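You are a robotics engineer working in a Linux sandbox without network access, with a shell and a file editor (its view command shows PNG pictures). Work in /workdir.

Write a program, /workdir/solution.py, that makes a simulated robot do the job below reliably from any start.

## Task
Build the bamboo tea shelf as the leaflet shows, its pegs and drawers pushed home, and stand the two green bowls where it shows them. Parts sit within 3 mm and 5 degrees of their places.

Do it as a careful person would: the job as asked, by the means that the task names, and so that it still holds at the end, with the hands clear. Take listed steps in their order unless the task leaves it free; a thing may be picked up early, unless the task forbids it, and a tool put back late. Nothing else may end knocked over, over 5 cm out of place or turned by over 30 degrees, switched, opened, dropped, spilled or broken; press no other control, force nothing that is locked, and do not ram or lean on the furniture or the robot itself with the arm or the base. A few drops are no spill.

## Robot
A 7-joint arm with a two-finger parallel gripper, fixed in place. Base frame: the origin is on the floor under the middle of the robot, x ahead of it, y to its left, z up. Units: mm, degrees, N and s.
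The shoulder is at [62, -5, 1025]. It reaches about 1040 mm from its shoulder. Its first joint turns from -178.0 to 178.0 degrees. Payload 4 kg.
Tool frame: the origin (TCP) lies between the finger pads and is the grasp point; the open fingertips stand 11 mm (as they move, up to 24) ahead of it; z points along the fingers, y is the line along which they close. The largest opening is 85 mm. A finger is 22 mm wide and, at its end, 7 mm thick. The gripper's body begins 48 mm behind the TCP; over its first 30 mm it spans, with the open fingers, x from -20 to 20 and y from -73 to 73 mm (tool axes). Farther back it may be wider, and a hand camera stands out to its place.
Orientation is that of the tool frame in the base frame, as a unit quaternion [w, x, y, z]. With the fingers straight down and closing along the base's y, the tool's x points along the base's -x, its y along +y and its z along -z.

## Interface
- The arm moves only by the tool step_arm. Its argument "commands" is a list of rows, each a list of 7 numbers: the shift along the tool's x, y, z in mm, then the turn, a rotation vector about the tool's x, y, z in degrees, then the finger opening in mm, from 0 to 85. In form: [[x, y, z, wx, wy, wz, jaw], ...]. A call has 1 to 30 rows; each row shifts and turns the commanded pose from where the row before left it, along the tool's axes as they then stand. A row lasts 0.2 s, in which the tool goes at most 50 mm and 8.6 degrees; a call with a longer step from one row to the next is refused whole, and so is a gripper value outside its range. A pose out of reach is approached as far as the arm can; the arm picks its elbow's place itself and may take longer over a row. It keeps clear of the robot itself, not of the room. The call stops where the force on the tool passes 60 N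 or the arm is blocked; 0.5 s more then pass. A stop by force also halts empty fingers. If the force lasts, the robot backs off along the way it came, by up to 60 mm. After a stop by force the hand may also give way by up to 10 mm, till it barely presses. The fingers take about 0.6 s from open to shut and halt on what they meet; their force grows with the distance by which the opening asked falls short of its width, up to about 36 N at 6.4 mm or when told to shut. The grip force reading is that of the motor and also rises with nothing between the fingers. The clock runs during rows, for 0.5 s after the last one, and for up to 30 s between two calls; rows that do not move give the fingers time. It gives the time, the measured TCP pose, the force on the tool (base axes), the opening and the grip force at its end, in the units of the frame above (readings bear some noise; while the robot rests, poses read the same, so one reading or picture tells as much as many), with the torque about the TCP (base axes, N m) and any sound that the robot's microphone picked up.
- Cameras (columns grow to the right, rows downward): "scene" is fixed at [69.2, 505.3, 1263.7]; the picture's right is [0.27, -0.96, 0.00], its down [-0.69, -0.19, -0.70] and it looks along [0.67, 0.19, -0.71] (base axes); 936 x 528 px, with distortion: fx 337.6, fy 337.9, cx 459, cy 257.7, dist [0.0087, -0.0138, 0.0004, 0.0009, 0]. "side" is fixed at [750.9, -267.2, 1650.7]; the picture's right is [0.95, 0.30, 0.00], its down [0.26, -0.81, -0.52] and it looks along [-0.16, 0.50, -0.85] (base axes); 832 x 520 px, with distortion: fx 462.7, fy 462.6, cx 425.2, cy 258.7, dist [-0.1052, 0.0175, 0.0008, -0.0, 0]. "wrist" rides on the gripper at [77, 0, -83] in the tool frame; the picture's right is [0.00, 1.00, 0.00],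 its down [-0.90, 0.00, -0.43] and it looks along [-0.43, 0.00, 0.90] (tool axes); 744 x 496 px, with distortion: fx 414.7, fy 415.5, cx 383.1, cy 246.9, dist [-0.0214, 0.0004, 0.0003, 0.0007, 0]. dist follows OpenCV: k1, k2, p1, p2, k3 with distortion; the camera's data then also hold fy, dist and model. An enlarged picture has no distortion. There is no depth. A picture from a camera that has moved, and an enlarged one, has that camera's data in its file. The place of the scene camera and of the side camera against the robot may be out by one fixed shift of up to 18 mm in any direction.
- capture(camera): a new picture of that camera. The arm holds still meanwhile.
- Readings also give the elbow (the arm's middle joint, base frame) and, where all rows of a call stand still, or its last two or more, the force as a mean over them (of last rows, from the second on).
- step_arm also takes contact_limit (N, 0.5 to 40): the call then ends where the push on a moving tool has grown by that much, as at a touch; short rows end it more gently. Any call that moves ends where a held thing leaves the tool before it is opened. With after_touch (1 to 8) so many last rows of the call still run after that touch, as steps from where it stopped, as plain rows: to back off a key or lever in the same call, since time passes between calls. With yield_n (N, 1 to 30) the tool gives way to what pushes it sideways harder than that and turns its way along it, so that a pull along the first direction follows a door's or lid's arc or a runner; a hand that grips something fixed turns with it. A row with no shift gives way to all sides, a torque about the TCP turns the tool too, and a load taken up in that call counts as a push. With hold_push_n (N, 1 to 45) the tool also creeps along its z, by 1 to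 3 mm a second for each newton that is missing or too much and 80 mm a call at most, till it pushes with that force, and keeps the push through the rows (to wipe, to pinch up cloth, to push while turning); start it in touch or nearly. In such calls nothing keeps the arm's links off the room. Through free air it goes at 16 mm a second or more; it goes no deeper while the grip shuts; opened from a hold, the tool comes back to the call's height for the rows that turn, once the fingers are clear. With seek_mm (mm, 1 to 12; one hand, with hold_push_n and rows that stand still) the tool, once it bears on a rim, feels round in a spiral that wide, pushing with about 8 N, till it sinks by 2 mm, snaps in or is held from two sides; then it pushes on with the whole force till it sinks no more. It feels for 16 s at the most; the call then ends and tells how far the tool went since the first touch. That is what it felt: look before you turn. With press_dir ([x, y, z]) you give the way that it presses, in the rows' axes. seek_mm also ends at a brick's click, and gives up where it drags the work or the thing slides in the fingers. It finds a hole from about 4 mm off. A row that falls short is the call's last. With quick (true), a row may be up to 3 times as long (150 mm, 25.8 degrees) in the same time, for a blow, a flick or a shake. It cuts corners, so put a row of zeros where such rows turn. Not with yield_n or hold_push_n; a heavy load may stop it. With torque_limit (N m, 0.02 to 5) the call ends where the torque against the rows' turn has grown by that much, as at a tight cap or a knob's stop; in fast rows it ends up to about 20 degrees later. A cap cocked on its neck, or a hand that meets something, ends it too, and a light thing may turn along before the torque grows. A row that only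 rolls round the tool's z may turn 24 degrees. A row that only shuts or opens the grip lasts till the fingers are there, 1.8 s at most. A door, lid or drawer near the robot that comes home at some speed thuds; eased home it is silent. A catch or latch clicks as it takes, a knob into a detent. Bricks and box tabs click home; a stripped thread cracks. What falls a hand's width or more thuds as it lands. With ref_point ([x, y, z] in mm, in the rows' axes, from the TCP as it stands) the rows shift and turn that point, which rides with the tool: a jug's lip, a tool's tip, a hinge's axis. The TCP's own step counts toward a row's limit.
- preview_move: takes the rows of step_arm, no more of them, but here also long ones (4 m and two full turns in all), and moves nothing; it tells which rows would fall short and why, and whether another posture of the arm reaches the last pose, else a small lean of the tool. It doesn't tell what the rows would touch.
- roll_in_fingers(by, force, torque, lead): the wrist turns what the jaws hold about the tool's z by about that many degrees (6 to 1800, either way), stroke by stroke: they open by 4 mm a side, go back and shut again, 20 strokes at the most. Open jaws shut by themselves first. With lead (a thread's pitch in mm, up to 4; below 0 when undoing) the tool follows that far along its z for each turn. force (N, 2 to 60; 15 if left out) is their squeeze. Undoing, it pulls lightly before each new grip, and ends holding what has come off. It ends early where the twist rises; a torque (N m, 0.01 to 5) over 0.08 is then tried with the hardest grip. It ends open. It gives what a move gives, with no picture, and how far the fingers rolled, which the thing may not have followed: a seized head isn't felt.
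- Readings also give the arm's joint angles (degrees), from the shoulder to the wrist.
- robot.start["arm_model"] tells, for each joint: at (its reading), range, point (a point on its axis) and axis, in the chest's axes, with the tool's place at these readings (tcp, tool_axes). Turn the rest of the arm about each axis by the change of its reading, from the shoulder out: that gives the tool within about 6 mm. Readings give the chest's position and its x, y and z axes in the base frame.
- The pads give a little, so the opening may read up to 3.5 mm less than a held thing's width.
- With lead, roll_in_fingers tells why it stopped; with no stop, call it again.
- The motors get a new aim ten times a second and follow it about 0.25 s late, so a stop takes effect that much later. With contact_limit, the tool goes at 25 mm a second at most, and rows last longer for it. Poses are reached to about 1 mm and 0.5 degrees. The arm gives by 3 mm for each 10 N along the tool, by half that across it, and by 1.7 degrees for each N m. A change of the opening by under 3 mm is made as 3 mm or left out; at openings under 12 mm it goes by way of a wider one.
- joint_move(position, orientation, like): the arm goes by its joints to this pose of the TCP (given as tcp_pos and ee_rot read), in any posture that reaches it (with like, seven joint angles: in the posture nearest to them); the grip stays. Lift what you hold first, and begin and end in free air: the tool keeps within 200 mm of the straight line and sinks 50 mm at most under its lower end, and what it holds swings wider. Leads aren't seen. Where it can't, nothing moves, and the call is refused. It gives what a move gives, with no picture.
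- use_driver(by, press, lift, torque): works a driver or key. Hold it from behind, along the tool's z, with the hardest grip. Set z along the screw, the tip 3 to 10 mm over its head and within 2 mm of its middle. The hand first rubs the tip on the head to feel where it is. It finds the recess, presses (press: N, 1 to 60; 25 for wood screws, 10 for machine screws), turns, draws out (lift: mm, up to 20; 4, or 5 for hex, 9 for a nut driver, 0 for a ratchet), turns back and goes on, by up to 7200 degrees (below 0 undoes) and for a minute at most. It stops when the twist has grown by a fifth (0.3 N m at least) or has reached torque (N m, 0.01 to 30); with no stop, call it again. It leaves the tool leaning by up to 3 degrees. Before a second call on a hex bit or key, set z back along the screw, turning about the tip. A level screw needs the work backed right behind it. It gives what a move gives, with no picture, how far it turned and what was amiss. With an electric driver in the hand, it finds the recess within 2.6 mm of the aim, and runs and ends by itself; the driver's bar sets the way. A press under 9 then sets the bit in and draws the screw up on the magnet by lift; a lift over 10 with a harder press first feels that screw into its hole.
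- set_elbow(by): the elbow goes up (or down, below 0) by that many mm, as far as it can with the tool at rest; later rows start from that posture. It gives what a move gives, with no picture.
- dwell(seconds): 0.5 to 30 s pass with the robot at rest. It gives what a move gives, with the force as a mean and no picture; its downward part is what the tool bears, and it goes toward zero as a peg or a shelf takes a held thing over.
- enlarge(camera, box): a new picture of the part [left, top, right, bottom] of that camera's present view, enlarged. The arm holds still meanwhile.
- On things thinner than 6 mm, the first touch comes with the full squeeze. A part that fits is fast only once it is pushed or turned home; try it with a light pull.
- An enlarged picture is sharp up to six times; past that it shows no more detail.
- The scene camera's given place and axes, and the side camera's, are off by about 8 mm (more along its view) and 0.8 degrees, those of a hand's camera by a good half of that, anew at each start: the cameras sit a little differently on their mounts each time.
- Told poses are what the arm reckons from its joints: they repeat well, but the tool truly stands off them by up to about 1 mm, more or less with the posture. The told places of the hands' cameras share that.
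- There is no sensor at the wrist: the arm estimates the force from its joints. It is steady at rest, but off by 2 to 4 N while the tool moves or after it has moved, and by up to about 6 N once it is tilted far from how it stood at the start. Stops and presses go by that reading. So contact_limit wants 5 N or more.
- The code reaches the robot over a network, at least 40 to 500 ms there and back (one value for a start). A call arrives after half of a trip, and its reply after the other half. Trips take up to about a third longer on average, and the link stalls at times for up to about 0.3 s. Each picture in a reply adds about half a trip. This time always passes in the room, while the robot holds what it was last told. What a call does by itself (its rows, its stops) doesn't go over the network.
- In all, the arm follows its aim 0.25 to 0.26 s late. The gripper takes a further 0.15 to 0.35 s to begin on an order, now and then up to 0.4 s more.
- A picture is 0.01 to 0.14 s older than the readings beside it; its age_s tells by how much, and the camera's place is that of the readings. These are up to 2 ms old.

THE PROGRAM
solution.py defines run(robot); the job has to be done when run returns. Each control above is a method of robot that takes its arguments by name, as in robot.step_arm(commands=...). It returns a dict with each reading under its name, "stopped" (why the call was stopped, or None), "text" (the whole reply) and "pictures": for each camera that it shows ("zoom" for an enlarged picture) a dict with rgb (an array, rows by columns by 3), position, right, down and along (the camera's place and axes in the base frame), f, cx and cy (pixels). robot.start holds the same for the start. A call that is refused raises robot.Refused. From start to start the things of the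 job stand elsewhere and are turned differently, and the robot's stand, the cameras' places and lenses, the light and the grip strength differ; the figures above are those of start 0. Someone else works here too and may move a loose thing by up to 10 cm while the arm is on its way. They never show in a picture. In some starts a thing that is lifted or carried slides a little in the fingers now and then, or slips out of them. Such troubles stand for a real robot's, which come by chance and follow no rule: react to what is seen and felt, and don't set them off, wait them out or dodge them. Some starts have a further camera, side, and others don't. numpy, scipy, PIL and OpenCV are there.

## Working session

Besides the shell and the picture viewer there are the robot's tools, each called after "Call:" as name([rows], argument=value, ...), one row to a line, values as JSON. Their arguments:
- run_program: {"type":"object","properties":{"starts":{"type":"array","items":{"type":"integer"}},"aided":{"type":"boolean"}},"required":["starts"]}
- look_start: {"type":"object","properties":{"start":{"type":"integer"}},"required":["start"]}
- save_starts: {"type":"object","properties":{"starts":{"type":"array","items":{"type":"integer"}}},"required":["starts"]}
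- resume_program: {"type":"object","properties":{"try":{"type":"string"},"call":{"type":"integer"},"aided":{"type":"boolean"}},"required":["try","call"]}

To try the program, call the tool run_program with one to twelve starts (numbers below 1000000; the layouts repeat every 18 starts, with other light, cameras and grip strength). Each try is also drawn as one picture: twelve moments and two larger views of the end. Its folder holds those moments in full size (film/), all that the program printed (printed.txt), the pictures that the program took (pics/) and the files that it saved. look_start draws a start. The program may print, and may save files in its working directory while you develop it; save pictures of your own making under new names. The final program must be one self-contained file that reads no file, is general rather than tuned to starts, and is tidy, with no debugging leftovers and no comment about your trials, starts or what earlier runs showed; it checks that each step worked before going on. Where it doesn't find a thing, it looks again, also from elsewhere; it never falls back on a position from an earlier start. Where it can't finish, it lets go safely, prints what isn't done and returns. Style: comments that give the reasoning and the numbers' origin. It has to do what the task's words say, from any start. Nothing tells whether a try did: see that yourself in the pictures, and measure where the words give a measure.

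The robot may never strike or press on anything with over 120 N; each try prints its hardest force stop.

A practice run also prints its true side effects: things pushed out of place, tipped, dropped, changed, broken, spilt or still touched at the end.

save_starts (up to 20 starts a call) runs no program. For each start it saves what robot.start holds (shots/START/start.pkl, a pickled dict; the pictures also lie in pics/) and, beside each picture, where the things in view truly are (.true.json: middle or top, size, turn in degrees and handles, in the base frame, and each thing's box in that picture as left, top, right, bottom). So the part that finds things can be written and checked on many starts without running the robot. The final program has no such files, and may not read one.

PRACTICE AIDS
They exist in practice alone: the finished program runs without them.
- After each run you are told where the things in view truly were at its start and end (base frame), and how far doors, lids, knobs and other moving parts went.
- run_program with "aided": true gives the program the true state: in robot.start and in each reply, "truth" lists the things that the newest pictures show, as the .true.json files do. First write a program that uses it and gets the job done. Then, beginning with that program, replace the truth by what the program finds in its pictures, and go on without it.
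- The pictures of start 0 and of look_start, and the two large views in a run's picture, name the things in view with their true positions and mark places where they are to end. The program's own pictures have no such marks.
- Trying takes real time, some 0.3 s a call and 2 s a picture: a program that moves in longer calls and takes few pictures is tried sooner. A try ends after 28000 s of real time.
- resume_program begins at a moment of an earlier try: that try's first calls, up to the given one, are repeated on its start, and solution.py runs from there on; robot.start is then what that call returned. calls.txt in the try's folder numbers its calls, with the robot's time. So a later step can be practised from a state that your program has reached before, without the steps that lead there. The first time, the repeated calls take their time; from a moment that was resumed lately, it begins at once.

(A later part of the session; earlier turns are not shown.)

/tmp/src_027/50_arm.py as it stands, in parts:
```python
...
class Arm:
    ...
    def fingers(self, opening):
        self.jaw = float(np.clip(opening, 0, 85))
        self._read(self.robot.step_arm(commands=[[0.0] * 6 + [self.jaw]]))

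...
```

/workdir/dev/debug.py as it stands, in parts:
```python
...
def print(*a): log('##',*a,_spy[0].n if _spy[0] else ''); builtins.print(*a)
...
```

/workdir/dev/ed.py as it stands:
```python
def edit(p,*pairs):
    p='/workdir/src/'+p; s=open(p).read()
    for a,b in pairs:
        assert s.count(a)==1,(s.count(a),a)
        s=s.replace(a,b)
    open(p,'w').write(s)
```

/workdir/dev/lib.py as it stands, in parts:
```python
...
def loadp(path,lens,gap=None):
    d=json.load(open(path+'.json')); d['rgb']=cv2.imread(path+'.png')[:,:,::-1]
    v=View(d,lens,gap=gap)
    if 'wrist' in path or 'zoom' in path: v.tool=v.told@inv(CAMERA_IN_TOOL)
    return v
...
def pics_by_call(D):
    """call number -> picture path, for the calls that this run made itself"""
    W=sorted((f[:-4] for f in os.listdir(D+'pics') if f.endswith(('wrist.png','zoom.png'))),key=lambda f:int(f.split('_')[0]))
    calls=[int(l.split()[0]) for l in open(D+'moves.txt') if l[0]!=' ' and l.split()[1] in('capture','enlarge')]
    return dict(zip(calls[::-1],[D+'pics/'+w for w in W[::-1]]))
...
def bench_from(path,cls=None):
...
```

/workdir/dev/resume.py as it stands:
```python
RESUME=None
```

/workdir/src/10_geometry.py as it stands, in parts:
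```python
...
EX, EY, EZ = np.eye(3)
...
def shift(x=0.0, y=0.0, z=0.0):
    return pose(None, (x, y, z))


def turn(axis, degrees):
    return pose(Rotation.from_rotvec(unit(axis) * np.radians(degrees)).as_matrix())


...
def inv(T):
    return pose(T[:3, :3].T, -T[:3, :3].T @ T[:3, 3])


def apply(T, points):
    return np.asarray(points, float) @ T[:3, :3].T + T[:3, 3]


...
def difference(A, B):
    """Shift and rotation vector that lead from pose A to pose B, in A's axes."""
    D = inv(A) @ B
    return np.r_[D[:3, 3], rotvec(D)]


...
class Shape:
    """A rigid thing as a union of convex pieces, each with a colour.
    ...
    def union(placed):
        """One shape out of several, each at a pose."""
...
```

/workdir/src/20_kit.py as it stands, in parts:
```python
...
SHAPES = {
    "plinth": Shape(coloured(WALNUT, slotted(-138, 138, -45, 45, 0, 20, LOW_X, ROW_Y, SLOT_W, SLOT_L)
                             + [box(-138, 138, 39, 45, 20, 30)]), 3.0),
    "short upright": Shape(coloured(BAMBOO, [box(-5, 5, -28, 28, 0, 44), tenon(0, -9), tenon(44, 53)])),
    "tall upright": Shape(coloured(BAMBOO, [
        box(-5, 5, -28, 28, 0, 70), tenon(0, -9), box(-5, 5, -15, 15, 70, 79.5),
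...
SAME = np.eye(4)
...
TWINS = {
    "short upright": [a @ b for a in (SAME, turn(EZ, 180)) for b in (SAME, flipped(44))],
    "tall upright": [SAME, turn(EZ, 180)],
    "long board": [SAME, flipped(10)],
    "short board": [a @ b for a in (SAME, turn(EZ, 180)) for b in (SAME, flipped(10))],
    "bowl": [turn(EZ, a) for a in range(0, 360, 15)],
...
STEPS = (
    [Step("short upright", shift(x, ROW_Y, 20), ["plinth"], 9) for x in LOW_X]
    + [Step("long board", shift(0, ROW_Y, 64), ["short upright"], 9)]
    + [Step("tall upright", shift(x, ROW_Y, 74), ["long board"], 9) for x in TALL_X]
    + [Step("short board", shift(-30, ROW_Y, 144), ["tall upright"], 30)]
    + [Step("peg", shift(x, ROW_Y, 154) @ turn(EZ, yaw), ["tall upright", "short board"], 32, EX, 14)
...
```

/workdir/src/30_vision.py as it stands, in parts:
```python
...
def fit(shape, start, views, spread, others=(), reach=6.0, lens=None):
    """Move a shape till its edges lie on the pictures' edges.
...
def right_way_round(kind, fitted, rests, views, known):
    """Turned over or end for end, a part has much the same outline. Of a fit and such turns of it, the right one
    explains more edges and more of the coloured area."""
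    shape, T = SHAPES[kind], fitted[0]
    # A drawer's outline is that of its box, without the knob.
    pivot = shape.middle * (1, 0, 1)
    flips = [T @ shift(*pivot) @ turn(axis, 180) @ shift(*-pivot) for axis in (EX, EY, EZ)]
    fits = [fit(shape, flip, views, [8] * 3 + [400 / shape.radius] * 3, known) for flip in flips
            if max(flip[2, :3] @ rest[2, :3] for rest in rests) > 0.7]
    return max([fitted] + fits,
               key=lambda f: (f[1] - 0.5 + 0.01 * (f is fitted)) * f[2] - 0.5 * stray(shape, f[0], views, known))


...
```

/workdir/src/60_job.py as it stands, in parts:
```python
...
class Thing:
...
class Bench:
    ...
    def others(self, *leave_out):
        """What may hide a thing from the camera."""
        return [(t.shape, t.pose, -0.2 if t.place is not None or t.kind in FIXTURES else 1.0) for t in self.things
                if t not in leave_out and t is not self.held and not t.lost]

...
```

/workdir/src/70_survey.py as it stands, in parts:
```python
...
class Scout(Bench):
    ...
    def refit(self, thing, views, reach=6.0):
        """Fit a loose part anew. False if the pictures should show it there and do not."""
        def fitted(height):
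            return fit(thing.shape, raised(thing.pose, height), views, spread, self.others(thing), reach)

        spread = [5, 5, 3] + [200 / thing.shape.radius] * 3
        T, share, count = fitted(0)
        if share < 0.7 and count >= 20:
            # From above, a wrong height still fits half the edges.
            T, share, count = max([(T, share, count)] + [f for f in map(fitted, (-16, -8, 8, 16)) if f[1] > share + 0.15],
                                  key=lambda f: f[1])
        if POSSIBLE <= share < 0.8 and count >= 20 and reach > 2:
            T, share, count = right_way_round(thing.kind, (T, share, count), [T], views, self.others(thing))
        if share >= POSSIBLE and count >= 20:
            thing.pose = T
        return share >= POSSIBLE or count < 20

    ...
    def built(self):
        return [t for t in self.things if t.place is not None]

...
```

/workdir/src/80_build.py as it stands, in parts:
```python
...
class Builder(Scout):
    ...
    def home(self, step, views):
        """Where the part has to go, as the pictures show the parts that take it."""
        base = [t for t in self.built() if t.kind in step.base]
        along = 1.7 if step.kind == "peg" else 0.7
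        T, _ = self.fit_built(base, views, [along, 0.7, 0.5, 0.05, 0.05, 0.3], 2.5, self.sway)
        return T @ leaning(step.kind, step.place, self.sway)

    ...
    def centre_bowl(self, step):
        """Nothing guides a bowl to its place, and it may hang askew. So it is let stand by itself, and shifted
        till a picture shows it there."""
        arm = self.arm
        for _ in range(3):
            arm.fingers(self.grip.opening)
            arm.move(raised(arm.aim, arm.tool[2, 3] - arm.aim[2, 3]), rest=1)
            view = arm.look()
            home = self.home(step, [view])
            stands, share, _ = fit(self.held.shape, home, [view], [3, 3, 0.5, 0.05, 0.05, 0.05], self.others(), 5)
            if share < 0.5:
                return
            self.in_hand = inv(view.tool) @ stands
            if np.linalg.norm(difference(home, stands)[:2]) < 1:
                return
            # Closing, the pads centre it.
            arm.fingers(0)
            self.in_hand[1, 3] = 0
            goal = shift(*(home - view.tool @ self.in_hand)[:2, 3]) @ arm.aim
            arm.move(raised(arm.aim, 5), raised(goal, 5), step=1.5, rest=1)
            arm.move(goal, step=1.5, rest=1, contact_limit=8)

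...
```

```bash
cd /workdir; cat > /tmp/e.py <<'EOF'
exec(open('/workdir/dev/ed.py').read())
edit('70_survey.py',
("right_way_round(thing.kind, (T, share, count), [T], views, self.others(thing))","right_way_round(thing.kind, (T, share, count), [T, SAME], views, self.others(thing))"))
edit('30_vision.py',
('''    flips = [T @ shift(*pivot) @ turn(axis, 180) @ shift(*-pivot) for axis in (EX, EY, EZ)]
''','''    flips = [shift(*pivot) @ turn(axis, 180) @ shift(*-pivot) for axis in (EX, EY, EZ)]
    flips = [T @ flip for flip in flips if not any(np.allclose(flip, twin) for twin in TWINS.get(kind, ()))]
'''))
EOF
python3 /tmp/e.py
for r in 026_start18 026_start19 026_start21 027_start24 027_start25 027_start31; do echo == $r; awk '/STEP 11/,0' runs/$r/log.txt | grep -E "STEP|centre_bowl|MEASURE bowl|home|way_left \[|##" | sed -E 's/ at \[[^]]*\]//; s/ +/ /g; s/\[ /[/g' | cut -c1-100 | head -24; done
```

```text
== 026_start18
STEP 11 bowl 542 t 484
 fit307 home moved [0. 0. -0.5 0.2 0.1 -0. ] share 0.93 n 700 pic 564
 fit310 home moved [0. 0. -0.3 0.1 0.1 -0. ] share 0.94 n 304 pic 567
 way_left [-0.2 -1. 0.8 0.1 -0.2 0.5] F [-0.3 0.5 4.1]
 fit311 home moved [0. 0.2 -0.4 0.1 0.1 0. ] share 0.94 n 333 pic 570
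 fit312 centre_bowl bowl moved [-0.3 -1. 0.7 -0. -0. 0. ] share 0.94 n 146 pic 570
 fit313 home moved [-0.1 0.3 -0.3 0.1 0.1 -0. ] share 0.95 n 315 pic 576
 fit314 centre_bowl bowl moved [1. 2.3 0.6 -0. -0. 0. ] share 0.93 n 146 pic 576
 fit315 home moved [0.1 0.2 -0.3 0.1 0.1 -0. ] share 0.92 n 315 pic 582
 fit316 centre_bowl bowl moved [1.1 2.4 0.7 -0. -0. 0. ] share 0.95 n 146 pic 582
 MEASURE bowl [0.3 1.8 0.4 -0.1 0.1 0. ]
STEP 12 bowl 595 t 531
 fit328 home moved [-0. 0. -0.2 0.3 -0.1 -0. ] share 0.89 n 663 pic 616
 fit331 home moved [-0. 0. 1.2 0.1 0. -0. ] share 0.93 n 293 pic 619
 way_left [0.6 -0.8 0.4 0.1 0.1 0.2] F [-1.8 1.8 1. ]
 fit332 home moved [0.4 -0.1 0.2 0.2 -0.1 0.1] share 0.86 n 329 pic 622
 fit333 centre_bowl bowl moved [-0.2 -0.8 0.3 -0. 0. -0. ] share 0.91 n 112 pic 622
 MEASURE bowl [-0.6 -1. 0.6 -0.2 -0. 0.2]
 MEASURE bowl [0.4 2. 0.6 0.2 -0.1 0. ]
 MEASURE bowl [-0.8 -0.7 0.9 0.4 0.5 0.4]
## The tea shelf is built and the bowls stand on it. 643
== 026_start19
STEP 11 bowl 761 t 749
 fit402 home moved [0. -0. 0.3 -0.2 -0.1 0. ] share 0.87 n 657 pic 782
 fit405 home moved [-0. 0. 0.3 -0.2 -0. -0. ] share 0.86 n 301 pic 785
 way_left [-0.7 0.5 -0.1 -0.3 0. -0.2] F [0.4 0.5 4. ]
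 fit406 home moved [0. -0.1 0.4 -0.2 -0.1 0. ] share 0.85 n 318 pic 788
 fit407 centre_bowl bowl moved [0.5 0.4 0.4 0. 0. 0. ] share 0.90 n 134 pic 788
 MEASURE bowl [0.2 0.3 0.3 -0.1 0.2 0. ]
STEP 12 bowl 798 t 777
 fit419 home moved [-0. -0. -0. -0.2 -0.1 -0. ] share 0.93 n 683 pic 819
 fit422 home moved [-0. -0. 0.2 -0.2 -0. -0. ] share 0.94 n 337 pic 822
 way_left [-0.6 0.6 2.9 0.1 0.3 0.6] F [-0.5 -0.2 1.5]
 fit423 home moved [-0. 0.1 0.2 -0.2 -0. 0. ] share 0.94 n 378 pic 825
 fit424 centre_bowl bowl moved [-1.7 -0.4 0.7 -0. 0. -0. ] share 0.96 n 112 pic 825
 fit425 home moved [-0.3 0.1 0.1 -0.1 -0. 0. ] share 0.94 n 353 pic 831
 fit426 centre_bowl bowl moved [-0.6 1.5 0.6 -0. 0. 0. ] share 0.96 n 112 pic 831
 fit427 home moved [-0.3 0.2 0.1 -0.1 -0. 0. ] share 0.93 n 354 pic 837
 fit428 centre_bowl bowl moved [-0.8 1.4 0.7 -0. 0. -0. ] share 0.96 n 112 pic 837
 MEASURE bowl [-1.3 1.8 0.6 0.4 -0. -0. ]
 MEASURE bowl [0.3 0.5 0.3 0.4 -0.2 -0.1]
 MEASURE bowl None
STEP 12 bowl 860 t 825
 MEASURE bowl [-1.3 1.8 0.5 0.4 0. -0.1]
 MEASURE bowl [0.3 0.4 0.4 0.3 -0.2 -0. ]
 MEASURE bowl [-1.3 1.7 0.7 0.6 0.5 -0.4]
== 026_start21
STEP 11 bowl 642 t 646
 fit365 home moved [-0. -0. 0.3 -0.1 -0. 0. ] share 0.81 n 691 pic 663
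 fit368 home moved [-0. 0. 0.3 -0.1 0. -0. ] share 0.85 n 301 pic 666
 way_left [0.3 0.2 1.1 0. -0.1 0.2] F [-1.2 -1.6 3.7]
 fit369 home moved [0.1 0.1 0.5 -0.1 0. 0. ] share 0.86 n 345 pic 669
 fit370 centre_bowl bowl moved [-0.6 0.1 0.2 0. -0. -0. ] share 0.93 n 137 pic 669
 MEASURE bowl [-0.7 -0.1 0.3 0.2 0.2 -0.3]
STEP 12 bowl 679 t 676
 fit383 home moved [-0. -0. 0.2 -0.1 -0.1 0. ] share 0.87 n 471 pic 700
 fit386 home moved [-0. 0. 0.1 -0.1 -0.1 -0. ] share 0.95 n 179 pic 703
 way_left [-0.3 1. 0.4 -0.2 0.3 0.2] F [3.4 -0.6 4.9]
 fit387 home moved [0.1 0. 0. -0.1 -0.1 -0. ] share 0.94 n 190 pic 706
 fit388 centre_bowl bowl moved [-0.1 1.1 0.3 0. 0. 0. ] share 0.94 n 112 pic 706
 fit389 home moved [0.3 0.1 0.1 -0.1 -0.1 -0. ] share 0.96 n 195 pic 712
 fit390 centre_bowl bowl moved [0.5 -0.9 0.4 0. 0. 0. ] share 0.95 n 112 pic 712
 fit391 home moved [0.3 0.1 0.5 -0.1 -0.1 -0. ] share 0.95 n 193 pic 718
 fit392 centre_bowl bowl moved [-0.1 0.7 0.3 -0. 0. 0. ] share 0.95 n 112 pic 718
 MEASURE bowl [-0.4 1.1 0.4 0.3 0.1 -0.5]
 MEASURE bowl [-0.4 0.1 0.6 0.8 -0.4 0.1]
 MEASURE bowl [-0.6 0.9 0.7 -0. 0.5 0. ]
## The tea shelf is built and the bowls stand on it. 739
== 027_start24
STEP 11 bowl 521 t 467
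## Trouble: the fingers did not close on the bowl. 531
STEP 11 bowl 554 t 493
 fit339 home moved [-0.1 0.2 0.4 -0.2 0.1 -0.1] share 0.77 n 279 pic 575
 fit343 home moved [-0. 0.8 0.1 -0. 0. -0. ] share 0.94 n 72 pic 578
 way_left [0.5 -0.3 0.3 -0.1 -0.7 -0.2] F [0.2 -1.3 2.5]
 fit344 home moved [-0.6 0.9 0.1 -0. 0. -0.1] share 0.77 n 90 pic 581
 fit345 centre_bowl bowl moved [0.6 0.2 0.6 -0. -0. 0. ] share 0.97 n 71 pic 581
 MEASURE bowl [0.5 0.7 0.2 0.3 0.4 -0.3]
STEP 12 bowl 591 t 525
 fit358 home moved [-0. -0. 0.2 -0.2 -0. 0. ] share 0.86 n 556 pic 612
 fit361 home moved [0. 0. 0.4 -0.1 -0. -0. ] share 0.84 n 231 pic 615
 way_left [-0.6 -0.4 0.6 0.1 0.3 0.4] F [0.2 -1. 4.1]
 fit362 home moved [-0.1 -0.1 0.4 -0.1 -0. 0.1] share 0.85 n 266 pic 618
 fit363 centre_bowl bowl moved [-0.4 -0.3 0.5 -0. 0. -0. ] share 0.92 n 112 pic 618
 MEASURE bowl [-0.8 0.1 0.4 0.5 0.1 -0.4]
 MEASURE bowl [0.9 0.9 0.4 0.4 -0.4 0.1]
 MEASURE bowl [-0.7 0.2 0.5 0.7 0.5 0. ]
## The tea shelf is built and the bowls stand on it. 639
== 027_start25
STEP 11 bowl 587 t 516
 fit306 home moved [-0. -0. 0.7 -0.2 0. 0. ] share 0.83 n 643 pic 608
 fit309 home moved [-0. 0. 0.5 -0.2 0.1 -0. ] share 0.83 n 293 pic 611
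 way_left [0.3 0.4 1.3 -0.3 -0.2 -0.3] F [0.9 2.3 4.5]
 fit310 home moved [0.2 -0. 0.7 -0.2 0.1 0.1] share 0.81 n 302 pic 614
 fit311 centre_bowl bowl moved [-0.6 0.2 0.3 0. -0. 0. ] share 0.91 n 135 pic 614
 MEASURE bowl [-1.1 -0. 0.1 0.2 0.3 0. ]
STEP 12 bowl 624 t 544
 fit324 home moved [0. -0. 0. -0.3 0.1 -0. ] share 0.89 n 562 pic 645
 fit327 home moved [0. 0. -0.3 0. 0. 0. ] share 0.99 n 159 pic 648
 way_left [0.8 0.2 0.6 -0. -0.2 0.8] F [0.2 1.2 5.4]
 fit328 home moved [-0.1 -0.1 -0. 0. 0. 0. ] share 0.98 n 164 pic 651
 fit329 centre_bowl bowl moved [0.8 -0.1 0.7 0. 0. 0. ] share 0.92 n 134 pic 651
 MEASURE bowl [1.2 -0. 0.3 0.1 -0.1 0.1]
 MEASURE bowl [-0.9 0. 0.3 0.3 -0.3 -0. ]
 MEASURE bowl [1.1 -0. 0.5 0.3 0.3 -0.3]
## The tea shelf is built and the bowls stand on it. 673
== 027_start31
STEP 11 bowl 579 t 514
 fit304 home moved [-0. -0. 0.6 -0.2 -0. 0. ] share 0.87 n 661 pic 601
 fit307 home moved [-0. 0. 0.7 -0.2 0. -0. ] share 0.87 n 307 pic 604
 way_left [-0.4 0.5 1.3 0.2 -0.1 1. ] F [1.5 0.3 2. ]
 fit308 home moved [0.1 -0.2 0.9 -0.2 0. 0.1] share 0.88 n 343 pic 607
 fit309 centre_bowl bowl moved [-0.9 0.3 0.5 0. -0. 0. ] share 0.93 n 132 pic 607
 MEASURE bowl [-1.4 -0. 0.2 0.3 0.1 -0. ]
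STEP 12 bowl 617 t 543
 fit321 home moved [-0. 0. 0.4 -0.2 0. -0. ] share 0.91 n 1061 pic 638
 fit324 home moved [0. -0. 0.3 -0.2 -0. -0. ] share 0.88 n 635 pic 641
 way_left [0.3 1. 1. 0.4 -0.1 -0. ] F [0.9 -0.2 6. ]
 fit325 home moved [0. 0. 0.4 -0.2 0. -0. ] share 0.88 n 625 pic 644
 fit326 centre_bowl bowl moved [0.2 1. 0.8 0. 0. 0. ] share 0.89 n 111 pic 644
 fit327 home moved [0.1 -0. 0.3 -0.2 0. -0. ] share 0.87 n 623 pic 650
 fit328 centre_bowl bowl moved [0. -0.2 0.8 0. 0. -0. ] share 0.89 n 111 pic 650
 MEASURE bowl [-0.2 0. 0.4 0.1 0. 0.1]
 MEASURE bowl [-1.2 -0.1 0.3 0.1 -0.3 -0. ]
 MEASURE bowl [-0.4 0.1 0.6 0.4 0.6 -0.4]
## The tea shelf is built and the bowls stand on it. 671
```

```bash
cd /workdir; cat > /tmp/t1.py <<'EOF'
exec(open('/workdir/dev/lib.py').read())
for D,k,calls in (('026_start18',11,(567,570,576,582)),('026_start19',12,(822,825,831,837)),('026_start21',12,(703,706,712,718)),('027_start31',12,(641,644,650))):
    D='/workdir/runs/'+D+'/'; P=pics_by_call(D); B=bench_from(D+f'state{k}.pkl'); step=STEPS[k]; print(D)
    for c in calls:
        v=loadp(P[c],B.arm.lens,66); home=B.home(step,[v])
        T,s,n=fit(SHAPES['bowl'],home,[v],[3,3,0.5,.05,.05,.05],B.others(),5)
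        print(c,'bowl vs home',difference(home,T)[:3],'rim in tool',apply(inv(v.tool)@T,(0,0,30)),'tool in home',difference(home,v.tool)[:3],'tool y',(inv(home)@v.tool)[:3,1],'z',(inv(home)@v.tool)[:3,2])
EOF
python3 /tmp/t1.py; grep -A1 -E "^(56[5-9]|57[0-9]|58[0-2]) " runs/026_start18/moves.txt | grep -v "^--" | sed -E 's/q=\[[^]]*\]//; s/j=\[[^]]*\]//; s/M=\[[^]]*\]//' | cut -c1-150
```

```text
/workdir/runs/026_start18/
567 bowl vs home [-0.51 -1.    0.53] rim in tool [-0.14 -0.08  8.95] tool in home [ 1.22 -0.92 39.32] tool y [-0.31 -0.95  0.08] z [-0.18 -0.02 -0.98]
570 bowl vs home [-0.3  -0.97  0.64] rim in tool [ 0.24 -0.15  9.84] tool in home [ 1.2  -0.81 40.37] tool y [-0.31 -0.95  0.08] z [-0.18 -0.02 -0.98]
576 bowl vs home [0.97 2.3  0.64] rim in tool [ 0.6  -0.01 11.06] tool in home [ 2.4   2.72 41.62] tool y [-0.31 -0.95  0.08] z [-0.18 -0.02 -0.98]
582 bowl vs home [1.09 2.48 0.69] rim in tool [ 0.81 -0.35 12.12] tool in home [ 2.42  2.68 42.77] tool y [-0.31 -0.95  0.08] z [-0.18 -0.02 -0.98]
/workdir/runs/026_start19/
822 bowl vs home [-0.68  0.32  2.08] rim in tool [ 0.13 -0.09  6.92] tool in home [-2.74 -0.45 38.64] tool y [ 0.49 -0.87  0.07] z [ 0.29  0.09 -0.95]
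825 bowl vs home [-1.72 -0.37  0.66] rim in tool [-1.59 -0.04  7.87] tool in home [-2.67 -0.35 38.64] tool y [ 0.49 -0.87  0.07] z [ 0.29  0.09 -0.95]
831 bowl vs home [-0.64  1.51  0.6 ] rim in tool [-1.63 -0.18  8.03] tool in home [-1.52  1.41 38.76] tool y [ 0.49 -0.87  0.07] z [ 0.29  0.09 -0.95]
837 bowl vs home [-0.78  1.42  0.66] rim in tool [-1.56 -0.12  8.13] tool in home [-1.78  1.33 38.88] tool y [ 0.49 -0.87  0.07] z [ 0.29  0.09 -0.95]
/workdir/runs/026_start21/
703 bowl vs home [-0.27  1.08  0.35] rim in tool [-0.59 -0.26  8.93] tool in home [-3.6  -1.29 38.33] tool y [ 0.5  -0.87 -0.02] z [ 0.44  0.27 -0.86]
706 bowl vs home [-0.06  1.13  0.33] rim in tool [-0.44 -0.12  8.97] tool in home [-3.59 -1.19 38.26] tool y [ 0.5  -0.87 -0.02] z [ 0.44  0.27 -0.86]
712 bowl vs home [ 0.51 -0.85  0.42] rim in tool [-0.42 -0.3   9.08] tool in home [-3.   -3.37 38.43] tool y [ 0.5  -0.87 -0.02] z [ 0.44  0.27 -0.86]
718 bowl vs home [-0.15  0.77  0.34] rim in tool [-0.43 -0.28  9.28] tool in home [-3.75 -1.79 38.53] tool y [ 0.5  -0.87 -0.02] z [ 0.44  0.27 -0.86]
/workdir/runs/027_start31/
641 bowl vs home [0.25 1.01 0.66] rim in tool [ 0.05 -0.3  10.45] tool in home [-0.5   2.55 40.97] tool y [-0.97 -0.26 -0.  ] z [ 0.04 -0.15 -0.99]
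644 bowl vs home [0.22 1.03 0.78] rim in tool [ 0.07 -0.31 10.42] tool in home [-0.53  2.59 41.06] tool y [-0.97 -0.26 -0.  ] z [ 0.04 -0.15 -0.99]
650 bowl vs home [ 0.02 -0.23  0.75] rim in tool [-0.09 -0.29 11.38] tool in home [-0.72  1.33 42.01] tool y [-0.97 -0.26 -0.  ] z [ 0.04 -0.15 -0.99]
565 step_arm rows=3 {} t=908.2 p=[589.2, 342.5, 847.9]  F=[-1.5, 0.5, 0.1]  gap=48.7 gf=22.5  
   off [-0.  -0.   0.6] [-0.1 -0.2  0.2] True
566 step_arm rows=4 {'contact_limit': 6} t=909.6 p=[588.8, 342.3, 843.8]  F=[-0.3, 0.5, 4.1]  gap=48.7 gf=22.4  
   off [-0.4 -0.3  3.5] [-0.1 -0.2  0.2] True
567 capture rows=0 {} t=None p=None q=None F=None M=None gap=None gf=None j=None 
568 step_arm rows=1 {} t=911.6 p=[588.8, 342.4, 843.8]  F=[0.5, 1.2, 0.2]  gap=66.8 gf=0.0  
569 step_arm rows=2 {} t=912.6 p=[588.9, 342.5, 845.1]  F=[-0.1, 0.5, -0.4]  gap=66.8 gf=0.0  
   off [-0.3 -0.1  1.3] [-0.1 -0.2  0.2] True
570 capture rows=0 {} t=None p=None q=None F=None M=None gap=None gf=None j=None 
571 step_arm rows=1 {} t=914.7 p=[588.7, 342.6, 845.3]  F=[-0.6, 0.7, 0.4]  gap=48.7 gf=23.1  
572 step_arm rows=8 {} t=917.0 p=[591.2, 345.2, 849.3]  F=[-1.8, 0.2, -1.7]  gap=48.7 gf=22.8  
   off [-0.4  0.   0.5] [-0.1 -0.1 -0.3] True
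573 step_arm rows=5 {'contact_limit': 8} t=918.6 p=[591.5, 345.1, 845.0]  F=[-1.0, 1.1, 0.8]  gap=48.7 gf=22.8  
   off [-0.1 -0.1  1.2] [-0.1 -0.1 -0.3] True
574 step_arm rows=1 {} t=919.9 p=[591.5, 345.1, 845.0]  F=[-1.0, 1.3, 0.5]  gap=66.8 gf=0.0  
575 step_arm rows=2 {} t=920.9 p=[591.3, 345.2, 846.1]  F=[-1.6, 2.1, 0.1]  gap=66.8 gf=0.1  
   off [-0.3  0.   1.1] [-0.1 -0.1 -0.3] True
576 capture rows=0 {} t=None p=None q=None F=None M=None gap=None gf=None j=None 
577 step_arm rows=1 {} t=923.1 p=[591.3, 345.2, 846.2]  F=[-2.0, 2.2, 2.3]  gap=48.7 gf=22.4  
578 step_arm rows=6 {} t=925.0 p=[591.2, 345.0, 850.2]  F=[-3.3, 2.3, -0.7]  gap=48.7 gf=22.6  
   off [-0.2 -0.2  0.2] [-0.1 -0.1 -0.3] True
579 step_arm rows=5 {'contact_limit': 8} t=926.6 p=[591.3, 345.3, 846.4]  F=[-2.1, 1.8, 1.6]  gap=48.7 gf=22.7  
   off [-0.1  0.1  1.4] [-0.1 -0.1 -0.3] True
580 step_arm rows=1 {} t=928.1 p=[591.2, 345.2, 846.1]  F=[-2.0, 1.7, 0.7]  gap=66.8 gf=0.0  
581 step_arm rows=2 {} t=929.2 p=[591.1, 345.2, 847.4]  F=[-2.0, 1.3, -0.1]  gap=66.8 gf=0.0  
   off [-0.3 -0.   1.3] [-0.1 -0.1 -0.3] True
582 capture rows=0 {} t=None p=None q=None F=None M=None gap=None gf=None j=None 
583 step_arm rows=1 {} t=931.4 p=[591.1, 345.1, 847.4]  F=[-2.2, 1.1, -0.1]  gap=48.7 gf=22.8  
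```

```bash
cd /workdir; cat > /tmp/t1.py <<'EOF'
exec(open('/workdir/dev/lib.py').read())
for D,k,calls in (('026_start18',11,(570,576)),('026_start18',12,(622,)),('026_start19',11,(788,)),('026_start19',12,(825,831,837)),('026_start21',11,(669,)),('026_start21',12,(706,712,718)),('027_start24',11,(581,)),('027_start24',12,(618,)),('027_start25',11,(614,)),('027_start25',12,(651,)),('027_start31',11,(607,)),('027_start31',12,(644,650))):
    D='/workdir/runs/'+D+'/'; P=pics_by_call(D); B=bench_from(D+f'state{k}.pkl'); step=STEPS[k]
    for c in calls:
        v=loadp(P[c],B.arm.lens,66); home=B.home(step,[v])
        T,s,n=fit(SHAPES['bowl'],home,[v],[3,3,0.5,.05,.05,.05],B.others(),5); B.things.append(Thing('bowl',T))
        out=[]
        for kind in ('plinth','long board','short board'):
            t=[t for t in B.built() if t.kind==kind]
            F,s,n=fit(Shape.union([(t[0].shape,t[0].place)]),home@inv(step.place),[v],[1.5,1.5,.3,.05,.05,.3],B.others(t[0]),3)
            out.append(f"{kind} {difference(home,F@step.place)[:3]} {s:.2f} {n}")
        B.things.pop()
        print(D[14:],k,*out,sep=' | ')
EOF
python3 /tmp/t1.py; cat dev/chk.py | head -30
```

```text
026_start18/ | 11 | plinth [-0.17  0.16  0.19] 0.96 150 | long board [ 0.24 -0.09  0.36] 1.00 106 | short board [0. 0. 0.] 0.00 0
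026_start18/ | 11 | plinth [-0.13  0.18  0.27] 0.97 148 | long board [ 0.25 -0.09  0.37] 0.99 108 | short board [0. 0. 0.] 0.00 0
026_start18/ | 12 | plinth [-0.05  0.74 -0.02] 0.97 104 | long board [0.2  0.46 0.05] 1.00 42 | short board [ 0.11 -0.32 -0.22] 0.89 84
026_start19/ | 11 | plinth [ 0.17 -0.44 -0.23] 0.98 171 | long board [-0.31  0.22 -0.28] 0.96 103 | short board [0. 0. 0.] 0.00 0
026_start19/ | 12 | plinth [ 0.63 -0.35 -0.08] 0.99 117 | long board [0.4  1.43 0.09] 0.86 49 | short board [0.06 0.18 0.09] 0.95 87
026_start19/ | 12 | plinth [ 0.58 -0.44 -0.11] 0.97 111 | long board [0.14 1.59 0.08] 0.94 48 | short board [0.03 0.15 0.04] 0.97 92
026_start19/ | 12 | plinth [ 0.59 -0.45 -0.11] 0.97 109 | long board [0.13 1.58 0.08] 0.91 48 | short board [ 0.07  0.12 -0.  ] 0.94 92
026_start21/ | 11 | plinth [ 0.01 -0.33 -0.24] 0.86 176 | long board [-0.1   0.07 -0.13] 0.94 103 | short board [0. 0. 0.] 0.00 0
026_start21/ | 12 | plinth [ 0.2  -0.46 -0.05] 1.00 20 | long board [ 0.38 -0.25  0.  ] 0.93 27 | short board [ 0.06 -0.08 -0.1 ] 1.00 74
026_start21/ | 12 | plinth [ 0.16 -0.38 -0.04] 1.00 21 | long board [ 0.35 -0.29  0.01] 0.96 28 | short board [ 0.01 -0.12 -0.04] 0.99 77
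026_start21/ | 12 | plinth [ 0.23 -0.41 -0.04] 1.00 21 | long board [ 0.36 -0.23 -0.  ] 0.93 28 | short board [ 0.04 -0.07 -0.05] 0.99 74
027_start24/ | 11 | plinth [ 0.01 -0.88 -0.  ] 1.00 10 | long board [-0.16  0.11  0.01] 0.74 11 | short board [-0.01  0.99  0.06] 1.00 48
027_start24/ | 12 | plinth [ 0.24 -0.7  -0.05] 1.00 26 | long board [ 0.21 -0.31  0.02] 0.78 23 | short board [0.04 0.14 0.06] 0.97 109
027_start25/ | 11 | plinth [-0.17 -0.46 -0.22] 0.91 147 | long board [ 0.1   0.09 -0.1 ] 0.94 103 | short board [0. 0. 0.] 0.00 0
027_start25/ | 12 | plinth [0. 0. 0.] 0.00 0 | long board [0. 0. 0.] 0.00 0 | short board [-0.14  0.02  0.25] 1.00 95
027_start31/ | 11 | plinth [-0.07 -0.33 -0.29] 0.95 174 | long board [-0.06  0.03 -0.03] 1.00 103 | short board [0. 0. 0.] 0.00 0
027_start31/ | 12 | plinth [-0.23 -0.46 -0.06] 1.00 71 | long board [-0.05 -0.07  0.01] 0.84 69 | short board [ 0.06 -0.08  0.14] 0.93 173
027_start31/ | 12 | plinth [-0.21 -0.37 -0.07] 1.00 71 | long board [-0.02 -0.07 -0.02] 0.82 73 | short board [ 0.13 -0.1   0.18] 0.94 174
"""lines: name | plinth x y | three short uprights | two tall | short board | two pegs | two drawers | two bowls (x y each)"""
import sys,numpy as np
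for l in sys.stdin:
    if not l.strip(): continue
    name,*v=l.split(); P=np.array(v,float).reshape(-1,2); o=P[0]; U=P[1:4]
    d=max((a-b for a in U for b in U),key=np.linalg.norm); ex=d/np.linalg.norm(d); ey=np.array([-ex[1],ex[0]])
    if (U.mean(0)-o)@ey<0: ex,ey=-ex,-ey
    Q=np.c_[(P-o)@ex,(P-o)@ey][1:]
    G=[('up',[(-115,10),(0,10),(115,10)]),('tall',[(-90,10),(30,10)]),('sb',[(-30,10)]),('peg',[(-86.5,10),(26.5,10)]),('drw',[(-57.5,1.5),(57.5,1.5)]),('bowl',[(-30,10),(88,10)])]
    i=0;out=[];worst=0
    for k,g in G:
        q=Q[i:i+len(g)]; i+=len(g); e=q[np.argsort(q[:,0])]-g; worst=max(worst,np.linalg.norm(e,axis=1).max())
        out.append(k+' '+' '.join(f'({a:.1f},{b:.1f})' for a,b in e))
    print(name,f'worst {worst:.1f} |',' '.join(out[2:]))
```

```bash
cd /workdir; cat > /tmp/e.py <<'EOF'
exec(open('/workdir/dev/ed.py').read())
edit('80_build.py',
('''            if np.linalg.norm(difference(home, stands)[:2]) < 1:
                return
            # Closing, the pads centre it.
            arm.fingers(0)
            self.in_hand[1, 3] = 0
            goal = shift(*(home - view.tool @ self.in_hand)[:2, 3]) @ arm.aim
''','''            # The arm gets to a pose within about this much.
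            if np.linalg.norm(difference(home, stands)[:2]) < 0.7:
                return
            arm.fingers(0)
            goal = shift(*(home - stands)[:2, 3]) @ arm.aim
'''))
EOF
python3 /tmp/e.py; dev/build.sh dev/debug.py dev/resume.py dev/exp5.py
```

```text
built
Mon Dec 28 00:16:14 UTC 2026
```

Call:
run_program(starts=[40,56,23,27,28])

```text
start 40: the program ran to its end; ended at 1115 s after 716 calls; force stops 0; side effects: none; picture: runs/028_start40/film.png
truly, at the start (base frame, mm): shelf plinth middle [462.0, -124.0, 745.0], turned -58.0 degrees; short upright middle [438.0, 170.0, 770.0], turned -90.0 degrees; short upright middle [438.0, 124.0, 770.0], turned -90.0 degrees; short upright middle [438.0, 78.0, 770.0], turned -90.0 degrees; tall upright middle [438.0, 262.0, 793.0], turned -90.0 degrees; tall upright middle [438.0, 216.0, 793.0], turned -90.0 degrees; long shelf board middle [392.0, -361.0, 751.0], turned 5.0 degrees; short shelf board middle [356.0, -452.0, 751.0], turned 5.0 degrees; locking peg middle [378.0, 182.0, 746.0], turned -112.0 degrees; small tea drawer middle [317.0, -555.0, 759.0], turned 108.0 degrees; locking peg middle [291.0, -22.0, 738.0], turned 122.0 degrees; small tea drawer middle [567.0, -538.0, 758.0], turned 71.0 degrees; celadon tea bowl middle [669.0, 246.0, 746.0], turned 33.0 degrees; celadon tea bowl middle [525.0, 81.0, 754.0], turned -105.0 degrees; second shelf parts board middle [401.0, -452.0, 738.0], turned -85.0 degrees; shelf leaflet middle [762.0, -59.0, 863.0], turned -80.0 degrees
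truly, at the end (base frame, mm): shelf plinth middle [461.0, -124.0, 745.0], turned -58.0 degrees; short upright middle [531.0, -216.0, 772.0], turned -58.0 degrees; short upright middle [470.0, -119.0, 772.0], turned 122.0 degrees; short upright middle [409.0, -21.0, 772.0], turned 122.0 degrees; tall upright middle [485.0, -144.0, 849.0], turned -58.0 degrees; tall upright middle [422.0, -43.0, 849.0], turned 122.0 degrees; long shelf board middle [470.0, -119.0, 799.0], turned -58.0 degrees; short shelf board middle [453.0, -93.0, 879.0], turned -58.0 degrees; locking peg middle [484.0, -141.0, 892.0], turned 122.0 degrees; small tea drawer middle [432.0, -74.0, 771.0], turned -58.0 degrees; locking peg middle [423.0, -45.0, 892.0], turned -58.0 degrees; small tea drawer middle [493.0, -172.0, 771.0], turned -58.0 degrees; celadon tea bowl middle [454.0, -94.0, 900.0], turned -98.0 degrees; celadon tea bowl middle [517.0, -193.0, 820.0], turned -74.0 degrees; shelf leaflet middle [762.0, -59.0, 863.0], turned -80.0 degrees
Trouble: the part left the fingers.
The drawer has slipped out of the fingers.
Trouble: the fingers did not close on the drawer.
The tea shelf is built and the bowls stand on it.

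start 56: the program ran to its end; ended at 1232 s after 636 calls; force stops 0; side effects: none; picture: runs/028_start56/film.png
truly, at the start (base frame, mm): shelf plinth middle [467.0, -209.0, 745.0], turned -100.0 degrees; short upright middle [438.0, 120.0, 770.0], turned -90.0 degrees; short upright middle [438.0, 74.0, 770.0], turned -90.0 degrees; short upright middle [438.0, 28.0, 770.0], turned -90.0 degrees; tall upright middle [438.0, 212.0, 793.0], turned -90.0 degrees; tall upright middle [438.0, 166.0, 793.0], turned -90.0 degrees; long shelf board middle [432.0, -416.0, 751.0], turned -1.0 degrees; short shelf board middle [385.0, -503.0, 751.0], turned -1.0 degrees; locking peg middle [324.0, 129.0, 746.0], turned -5.0 degrees; small tea drawer middle [293.0, -633.0, 759.0], turned -115.0 degrees; locking peg middle [293.0, 10.0, 746.0], turned 102.0 degrees; small tea drawer middle [665.0, -563.0, 751.0], turned -139.0 degrees; celadon tea bowl middle [665.0, 177.0, 746.0], turned -80.0 degrees; celadon tea bowl middle [595.0, -30.0, 746.0], turned 118.0 degrees; shelf leaflet middle [759.0, -182.0, 863.0], turned -85.0 degrees; first shelf parts board middle [428.0, 120.0, 739.0], turned -90.0 degrees
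truly, at the end (base frame, mm): shelf plinth middle [467.0, -209.0, 745.0], turned -100.0 degrees; short upright middle [457.0, -324.0, 772.0], turned 80.0 degrees; short upright middle [496.0, -97.0, 772.0], turned 80.0 degrees; short upright middle [477.0, -211.0, 772.0], turned 80.0 degrees; tall upright middle [472.0, -240.0, 849.0], turned 80.0 degrees; tall upright middle [492.0, -122.0, 849.0], turned 80.0 degrees; long shelf board middle [477.0, -211.0, 799.0], turned -100.0 degrees; short shelf board middle [482.0, -181.0, 879.0], turned 80.0 degrees; locking peg middle [492.0, -126.0, 892.0], turned -100.0 degrees; small tea drawer middle [479.0, -152.0, 771.0], turned -100.0 degrees; locking peg middle [472.0, -237.0, 892.0], turned 79.0 degrees; small tea drawer middle [459.0, -265.0, 771.0], turned -100.0 degrees; celadon tea bowl middle [481.0, -182.0, 900.0], turned -53.0 degrees; celadon tea bowl middle [462.0, -297.0, 820.0], turned -85.0 degrees; shelf leaflet middle [759.0, -182.0, 863.0], turned -85.0 degrees
The tea shelf is built and the bowls stand on it.

start 23: the program ran to its end; ended at 1268 s after 772 calls; force stops 0; side effects: none; picture: runs/028_start23/film.png
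truly, at the start (base frame, mm): shelf plinth middle [463.0, -236.0, 745.0], turned -88.0 degrees; short upright middle [438.0, 70.0, 770.0], turned -90.0 degrees; short upright middle [438.0, 24.0, 770.0], turned -90.0 degrees; short upright middle [438.0, -22.0, 770.0], turned -90.0 degrees; tall upright middle [438.0, 162.0, 793.0], turned -90.0 degrees; tall upright middle [438.0, 116.0, 793.0], turned -90.0 degrees; long shelf board middle [435.0, -454.0, 751.0], turned -2.0 degrees; short shelf board middle [387.0, -540.0, 751.0], turned -2.0 degrees; locking peg middle [315.0, 141.0, 746.0], turned 91.0 degrees; small tea drawer middle [393.0, -681.0, 759.0], turned 163.0 degrees; locking peg middle [292.0, 9.0, 746.0], turned 100.0 degrees; small tea drawer middle [714.0, -613.0, 751.0], turned 68.0 degrees; celadon tea bowl middle [516.0, 144.0, 754.0], turned 21.0 degrees; celadon tea bowl middle [565.0, -86.0, 746.0], turned -62.0 degrees; first shelf parts board middle [428.0, 70.0, 739.0], turned -90.0 degrees; shelf leaflet middle [772.0, -248.0, 863.0], turned -74.0 degrees
truly, at the end (base frame, mm): shelf plinth middle [463.0, -236.0, 745.0], turned -88.0 degrees; short upright middle [469.0, -120.0, 772.0], turned 92.0 degrees; short upright middle [478.0, -350.0, 772.0], turned 92.0 degrees; short upright middle [474.0, -235.0, 772.0], turned -88.0 degrees; tall upright middle [471.0, -145.0, 849.0], turned -88.0 degrees; tall upright middle [475.0, -264.0, 849.0], turned -88.0 degrees; long shelf board middle [474.0, -235.0, 799.0], turned -88.0 degrees; short shelf board middle [473.0, -205.0, 879.0], turned 92.0 degrees; locking peg middle [471.0, -148.0, 892.0], turned -88.0 degrees; small tea drawer middle [463.0, -177.0, 771.0], turned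 -88.0 degrees; locking peg middle [476.0, -261.0, 892.0], turned 92.0 degrees; small tea drawer middle [466.0, -292.0, 771.0], turned -88.0 degrees; celadon tea bowl middle [473.0, -205.0, 900.0], turned -177.0 degrees; celadon tea bowl middle [477.0, -323.0, 820.0], turned -52.0 degrees
Trouble: the bowl, or something next to it, is not where it was.
The tea shelf is built and the bowls stand on it.

start 27: the program ran to its end; ended at 1081 s after 689 calls; force stops 0; side effects: none; picture: runs/028_start27/film.png
truly, at the start (base frame, mm): shelf plinth middle [518.0, -85.0, 745.0], turned -90.0 degrees; short upright middle [481.0, 220.0, 770.0], turned -87.0 degrees; short upright middle [484.0, 174.0, 770.0], turned -87.0 degrees; short upright middle [487.0, 128.0, 770.0], turned -87.0 degrees; tall upright middle [476.0, 312.0, 793.0], turned -87.0 degrees; tall upright middle [479.0, 266.0, 793.0], turned -87.0 degrees; long shelf board middle [455.0, -318.0, 751.0], turned -9.0 degrees; short shelf board middle [396.0, -398.0, 751.0], turned -9.0 degrees; locking peg middle [422.0, 230.0, 746.0], turned 84.0 degrees; small tea drawer middle [353.0, -525.0, 759.0], turned 59.0 degrees; locking peg middle [316.0, 143.0, 739.0], turned -82.0 degrees; small tea drawer middle [688.0, -403.0, 751.0], turned -41.0 degrees; celadon tea bowl middle [691.0, 269.0, 746.0], turned -32.0 degrees; celadon tea bowl middle [592.0, 209.0, 754.0], turned 19.0 degrees; first shelf parts board middle [471.0, 220.0, 739.0], turned -87.0 degrees; shelf leaflet middle [775.0, -51.0, 863.0], turned -87.0 degrees
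truly, at the end (base frame, mm): shelf plinth middle [518.0, -85.0, 745.0], turned -90.0 degrees; short upright middle [528.0, 30.0, 772.0], turned 90.0 degrees; short upright middle [528.0, -200.0, 772.0], turned 90.0 degrees; short upright middle [528.0, -85.0, 772.0], turned 89.0 degrees; tall upright middle [529.0, 5.0, 849.0], turned -90.0 degrees; tall upright middle [529.0, -115.0, 849.0], turned -90.0 degrees; long shelf board middle [529.0, -85.0, 799.0], turned -90.0 degrees; short shelf board middle [529.0, -55.0, 879.0], turned -90.0 degrees; locking peg middle [528.0, 2.0, 892.0], turned -90.0 degrees; small tea drawer middle [520.0, -27.0, 771.0], turned -90.0 degrees; locking peg middle [529.0, -111.0, 892.0], turned 90.0 degrees; small tea drawer middle [519.0, -142.0, 771.0], turned -90.0 degrees; celadon tea bowl middle [529.0, -54.0, 900.0], turned 17.0 degrees; celadon tea bowl middle [528.0, -172.0, 820.0], turned 147.0 degrees; shelf leaflet middle [775.0, -51.0, 863.0], turned -87.0 degrees
Trouble: the part left the fingers.
The peg has slipped out of the fingers.
The tea shelf is built and the bowls stand on it.

start 28: the program crashed; ended at 2150 s after 1300 calls; force stops 0; side effects: shelf drawer0 on the floor; picture: runs/028_start28/film.png
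truly, at the start (base frame, mm): shelf plinth middle [518.0, -192.0, 745.0], turned -81.0 degrees; short upright middle [488.0, 120.0, 770.0], turned -90.0 degrees; short upright middle [488.0, 74.0, 770.0], turned -90.0 degrees; short upright middle [488.0, 28.0, 770.0], turned -90.0 degrees; tall upright middle [488.0, 212.0, 793.0], turned -90.0 degrees; tall upright middle [488.0, 166.0, 793.0], turned -90.0 degrees; long shelf board middle [475.0, -412.0, 751.0], turned 4.0 degrees; short shelf board middle [436.0, -503.0, 751.0], turned 4.0 degrees; locking peg middle [344.0, 184.0, 746.0], turned 179.0 degrees; small tea drawer middle [351.0, -629.0, 759.0], turned -149.0 degrees; locking peg middle [351.0, -42.0, 738.0], turned 27.0 degrees; small tea drawer middle [627.0, -517.0, 760.0], turned -51.0 degrees; celadon tea bowl middle [674.0, 197.0, 746.0], turned -99.0 degrees; celadon tea bowl middle [604.0, 18.0, 754.0], turned 108.0 degrees; second shelf parts board middle [481.0, -504.0, 738.0], turned -86.0 degrees
truly, at the end (base frame, mm): shelf plinth middle [518.0, -192.0, 745.0], turned -81.0 degrees; short upright middle [511.0, -76.0, 772.0], turned 99.0 degrees; short upright middle [529.0, -190.0, 772.0], turned -81.0 degrees; short upright middle [547.0, -304.0, 772.0], turned 99.0 degrees; tall upright middle [515.0, -101.0, 849.0], turned 99.0 degrees; tall upright middle [534.0, -219.0, 849.0], turned 99.0 degrees; long shelf board middle [529.0, -190.0, 799.0], turned -81.0 degrees; short shelf board middle [525.0, -160.0, 879.0], turned 99.0 degrees; locking peg middle [516.0, -103.0, 892.0], turned -81.0 degrees; small tea drawer middle [-65.0, -314.0, 21.0], turned -22.0 degrees; locking peg middle [534.0, -216.0, 892.0], turned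 99.0 degrees; small tea drawer middle [512.0, -134.0, 771.0], turned -81.0 degrees; celadon tea bowl middle [674.0, 197.0, 746.0], turned -99.0 degrees; celadon tea bowl middle [604.0, 18.0, 754.0], turned 108.0 degrees; first shelf parts board middle [478.0, 120.0, 739.0], turned -90.0 degrees
Trouble: the part left the fingers.
The drawer has slipped out of the fingers.
Trouble: the fingers did not close on the drawer.
Trouble: no drawer can be taken.
Trouble: no drawer can be taken.
Trouble: no drawer can be taken.
Trouble: no drawer can be taken.
Trouble: no drawer can be taken.
Trouble: no drawer can be taken.
Traceback (most recent call last):
  File "solution.py", line 2324, in run
    try: _run(Spy(robot))
         ~~~~^^^^^^^^^^^^
  File "solution.py", line 2182, in run
    job.work()
    ~~~~~~~~^^
  File "solution.py", line 2148, in work
    self.inspect()
    ~~~~~~~~~~~~^^
  File "solution.py", line 2317, in inspect
    log('INSPECT',self.arm.robot.n); save_state(self,f'_i{self.arm.robot.n}'); super().inspect(); log('  after inspect: done',[STEPS.index(s) for s in self.done],'lost',[t.kind for t in self.things if t.lost])
                                                                               ~~~~~~~~~~~~~~~^^
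  File "solution.py", line 2126, in inspect
    self.search()
    ~~~~~~~~~~~^^
  File "solution.py", line 1473, in search
    views = self.sweep(fan) if any(t.lost for t in self.things) else []
            ~~~~~~~~~~^^^^^
  File "solution.py", line 1385, in sweep
    return self.looks(tools, len(tools))
           ~~~~~~~~~~^^^^^^^^^^^^^^^^^^^
  File "solution.py", line 1216, in looks
    views.append((look or self.arm.look)())
                 ~~~~~~~~~~~~~~~~~~~~~~~^^
  File "solution.py", line 2240, in _look2
    v=_look(self,box); v.call=self.robot.n; return v
  File "solution.py", line 1066, in look
    picture = self.robot.capture(camera="wrist")["pictures"]["wrist"]
              ~~~~~~~~~~~~~~~~~~^^^^^^^^^^^^^^^^
  File "solution.py", line 2223, in g
    if s.n>BUDGET or _time.time()-_t0>4000: raise SystemError('budget')
                                            ^^^^^^^^^^^^^^^^^^^^^^^^^^^
SystemError: budget
```

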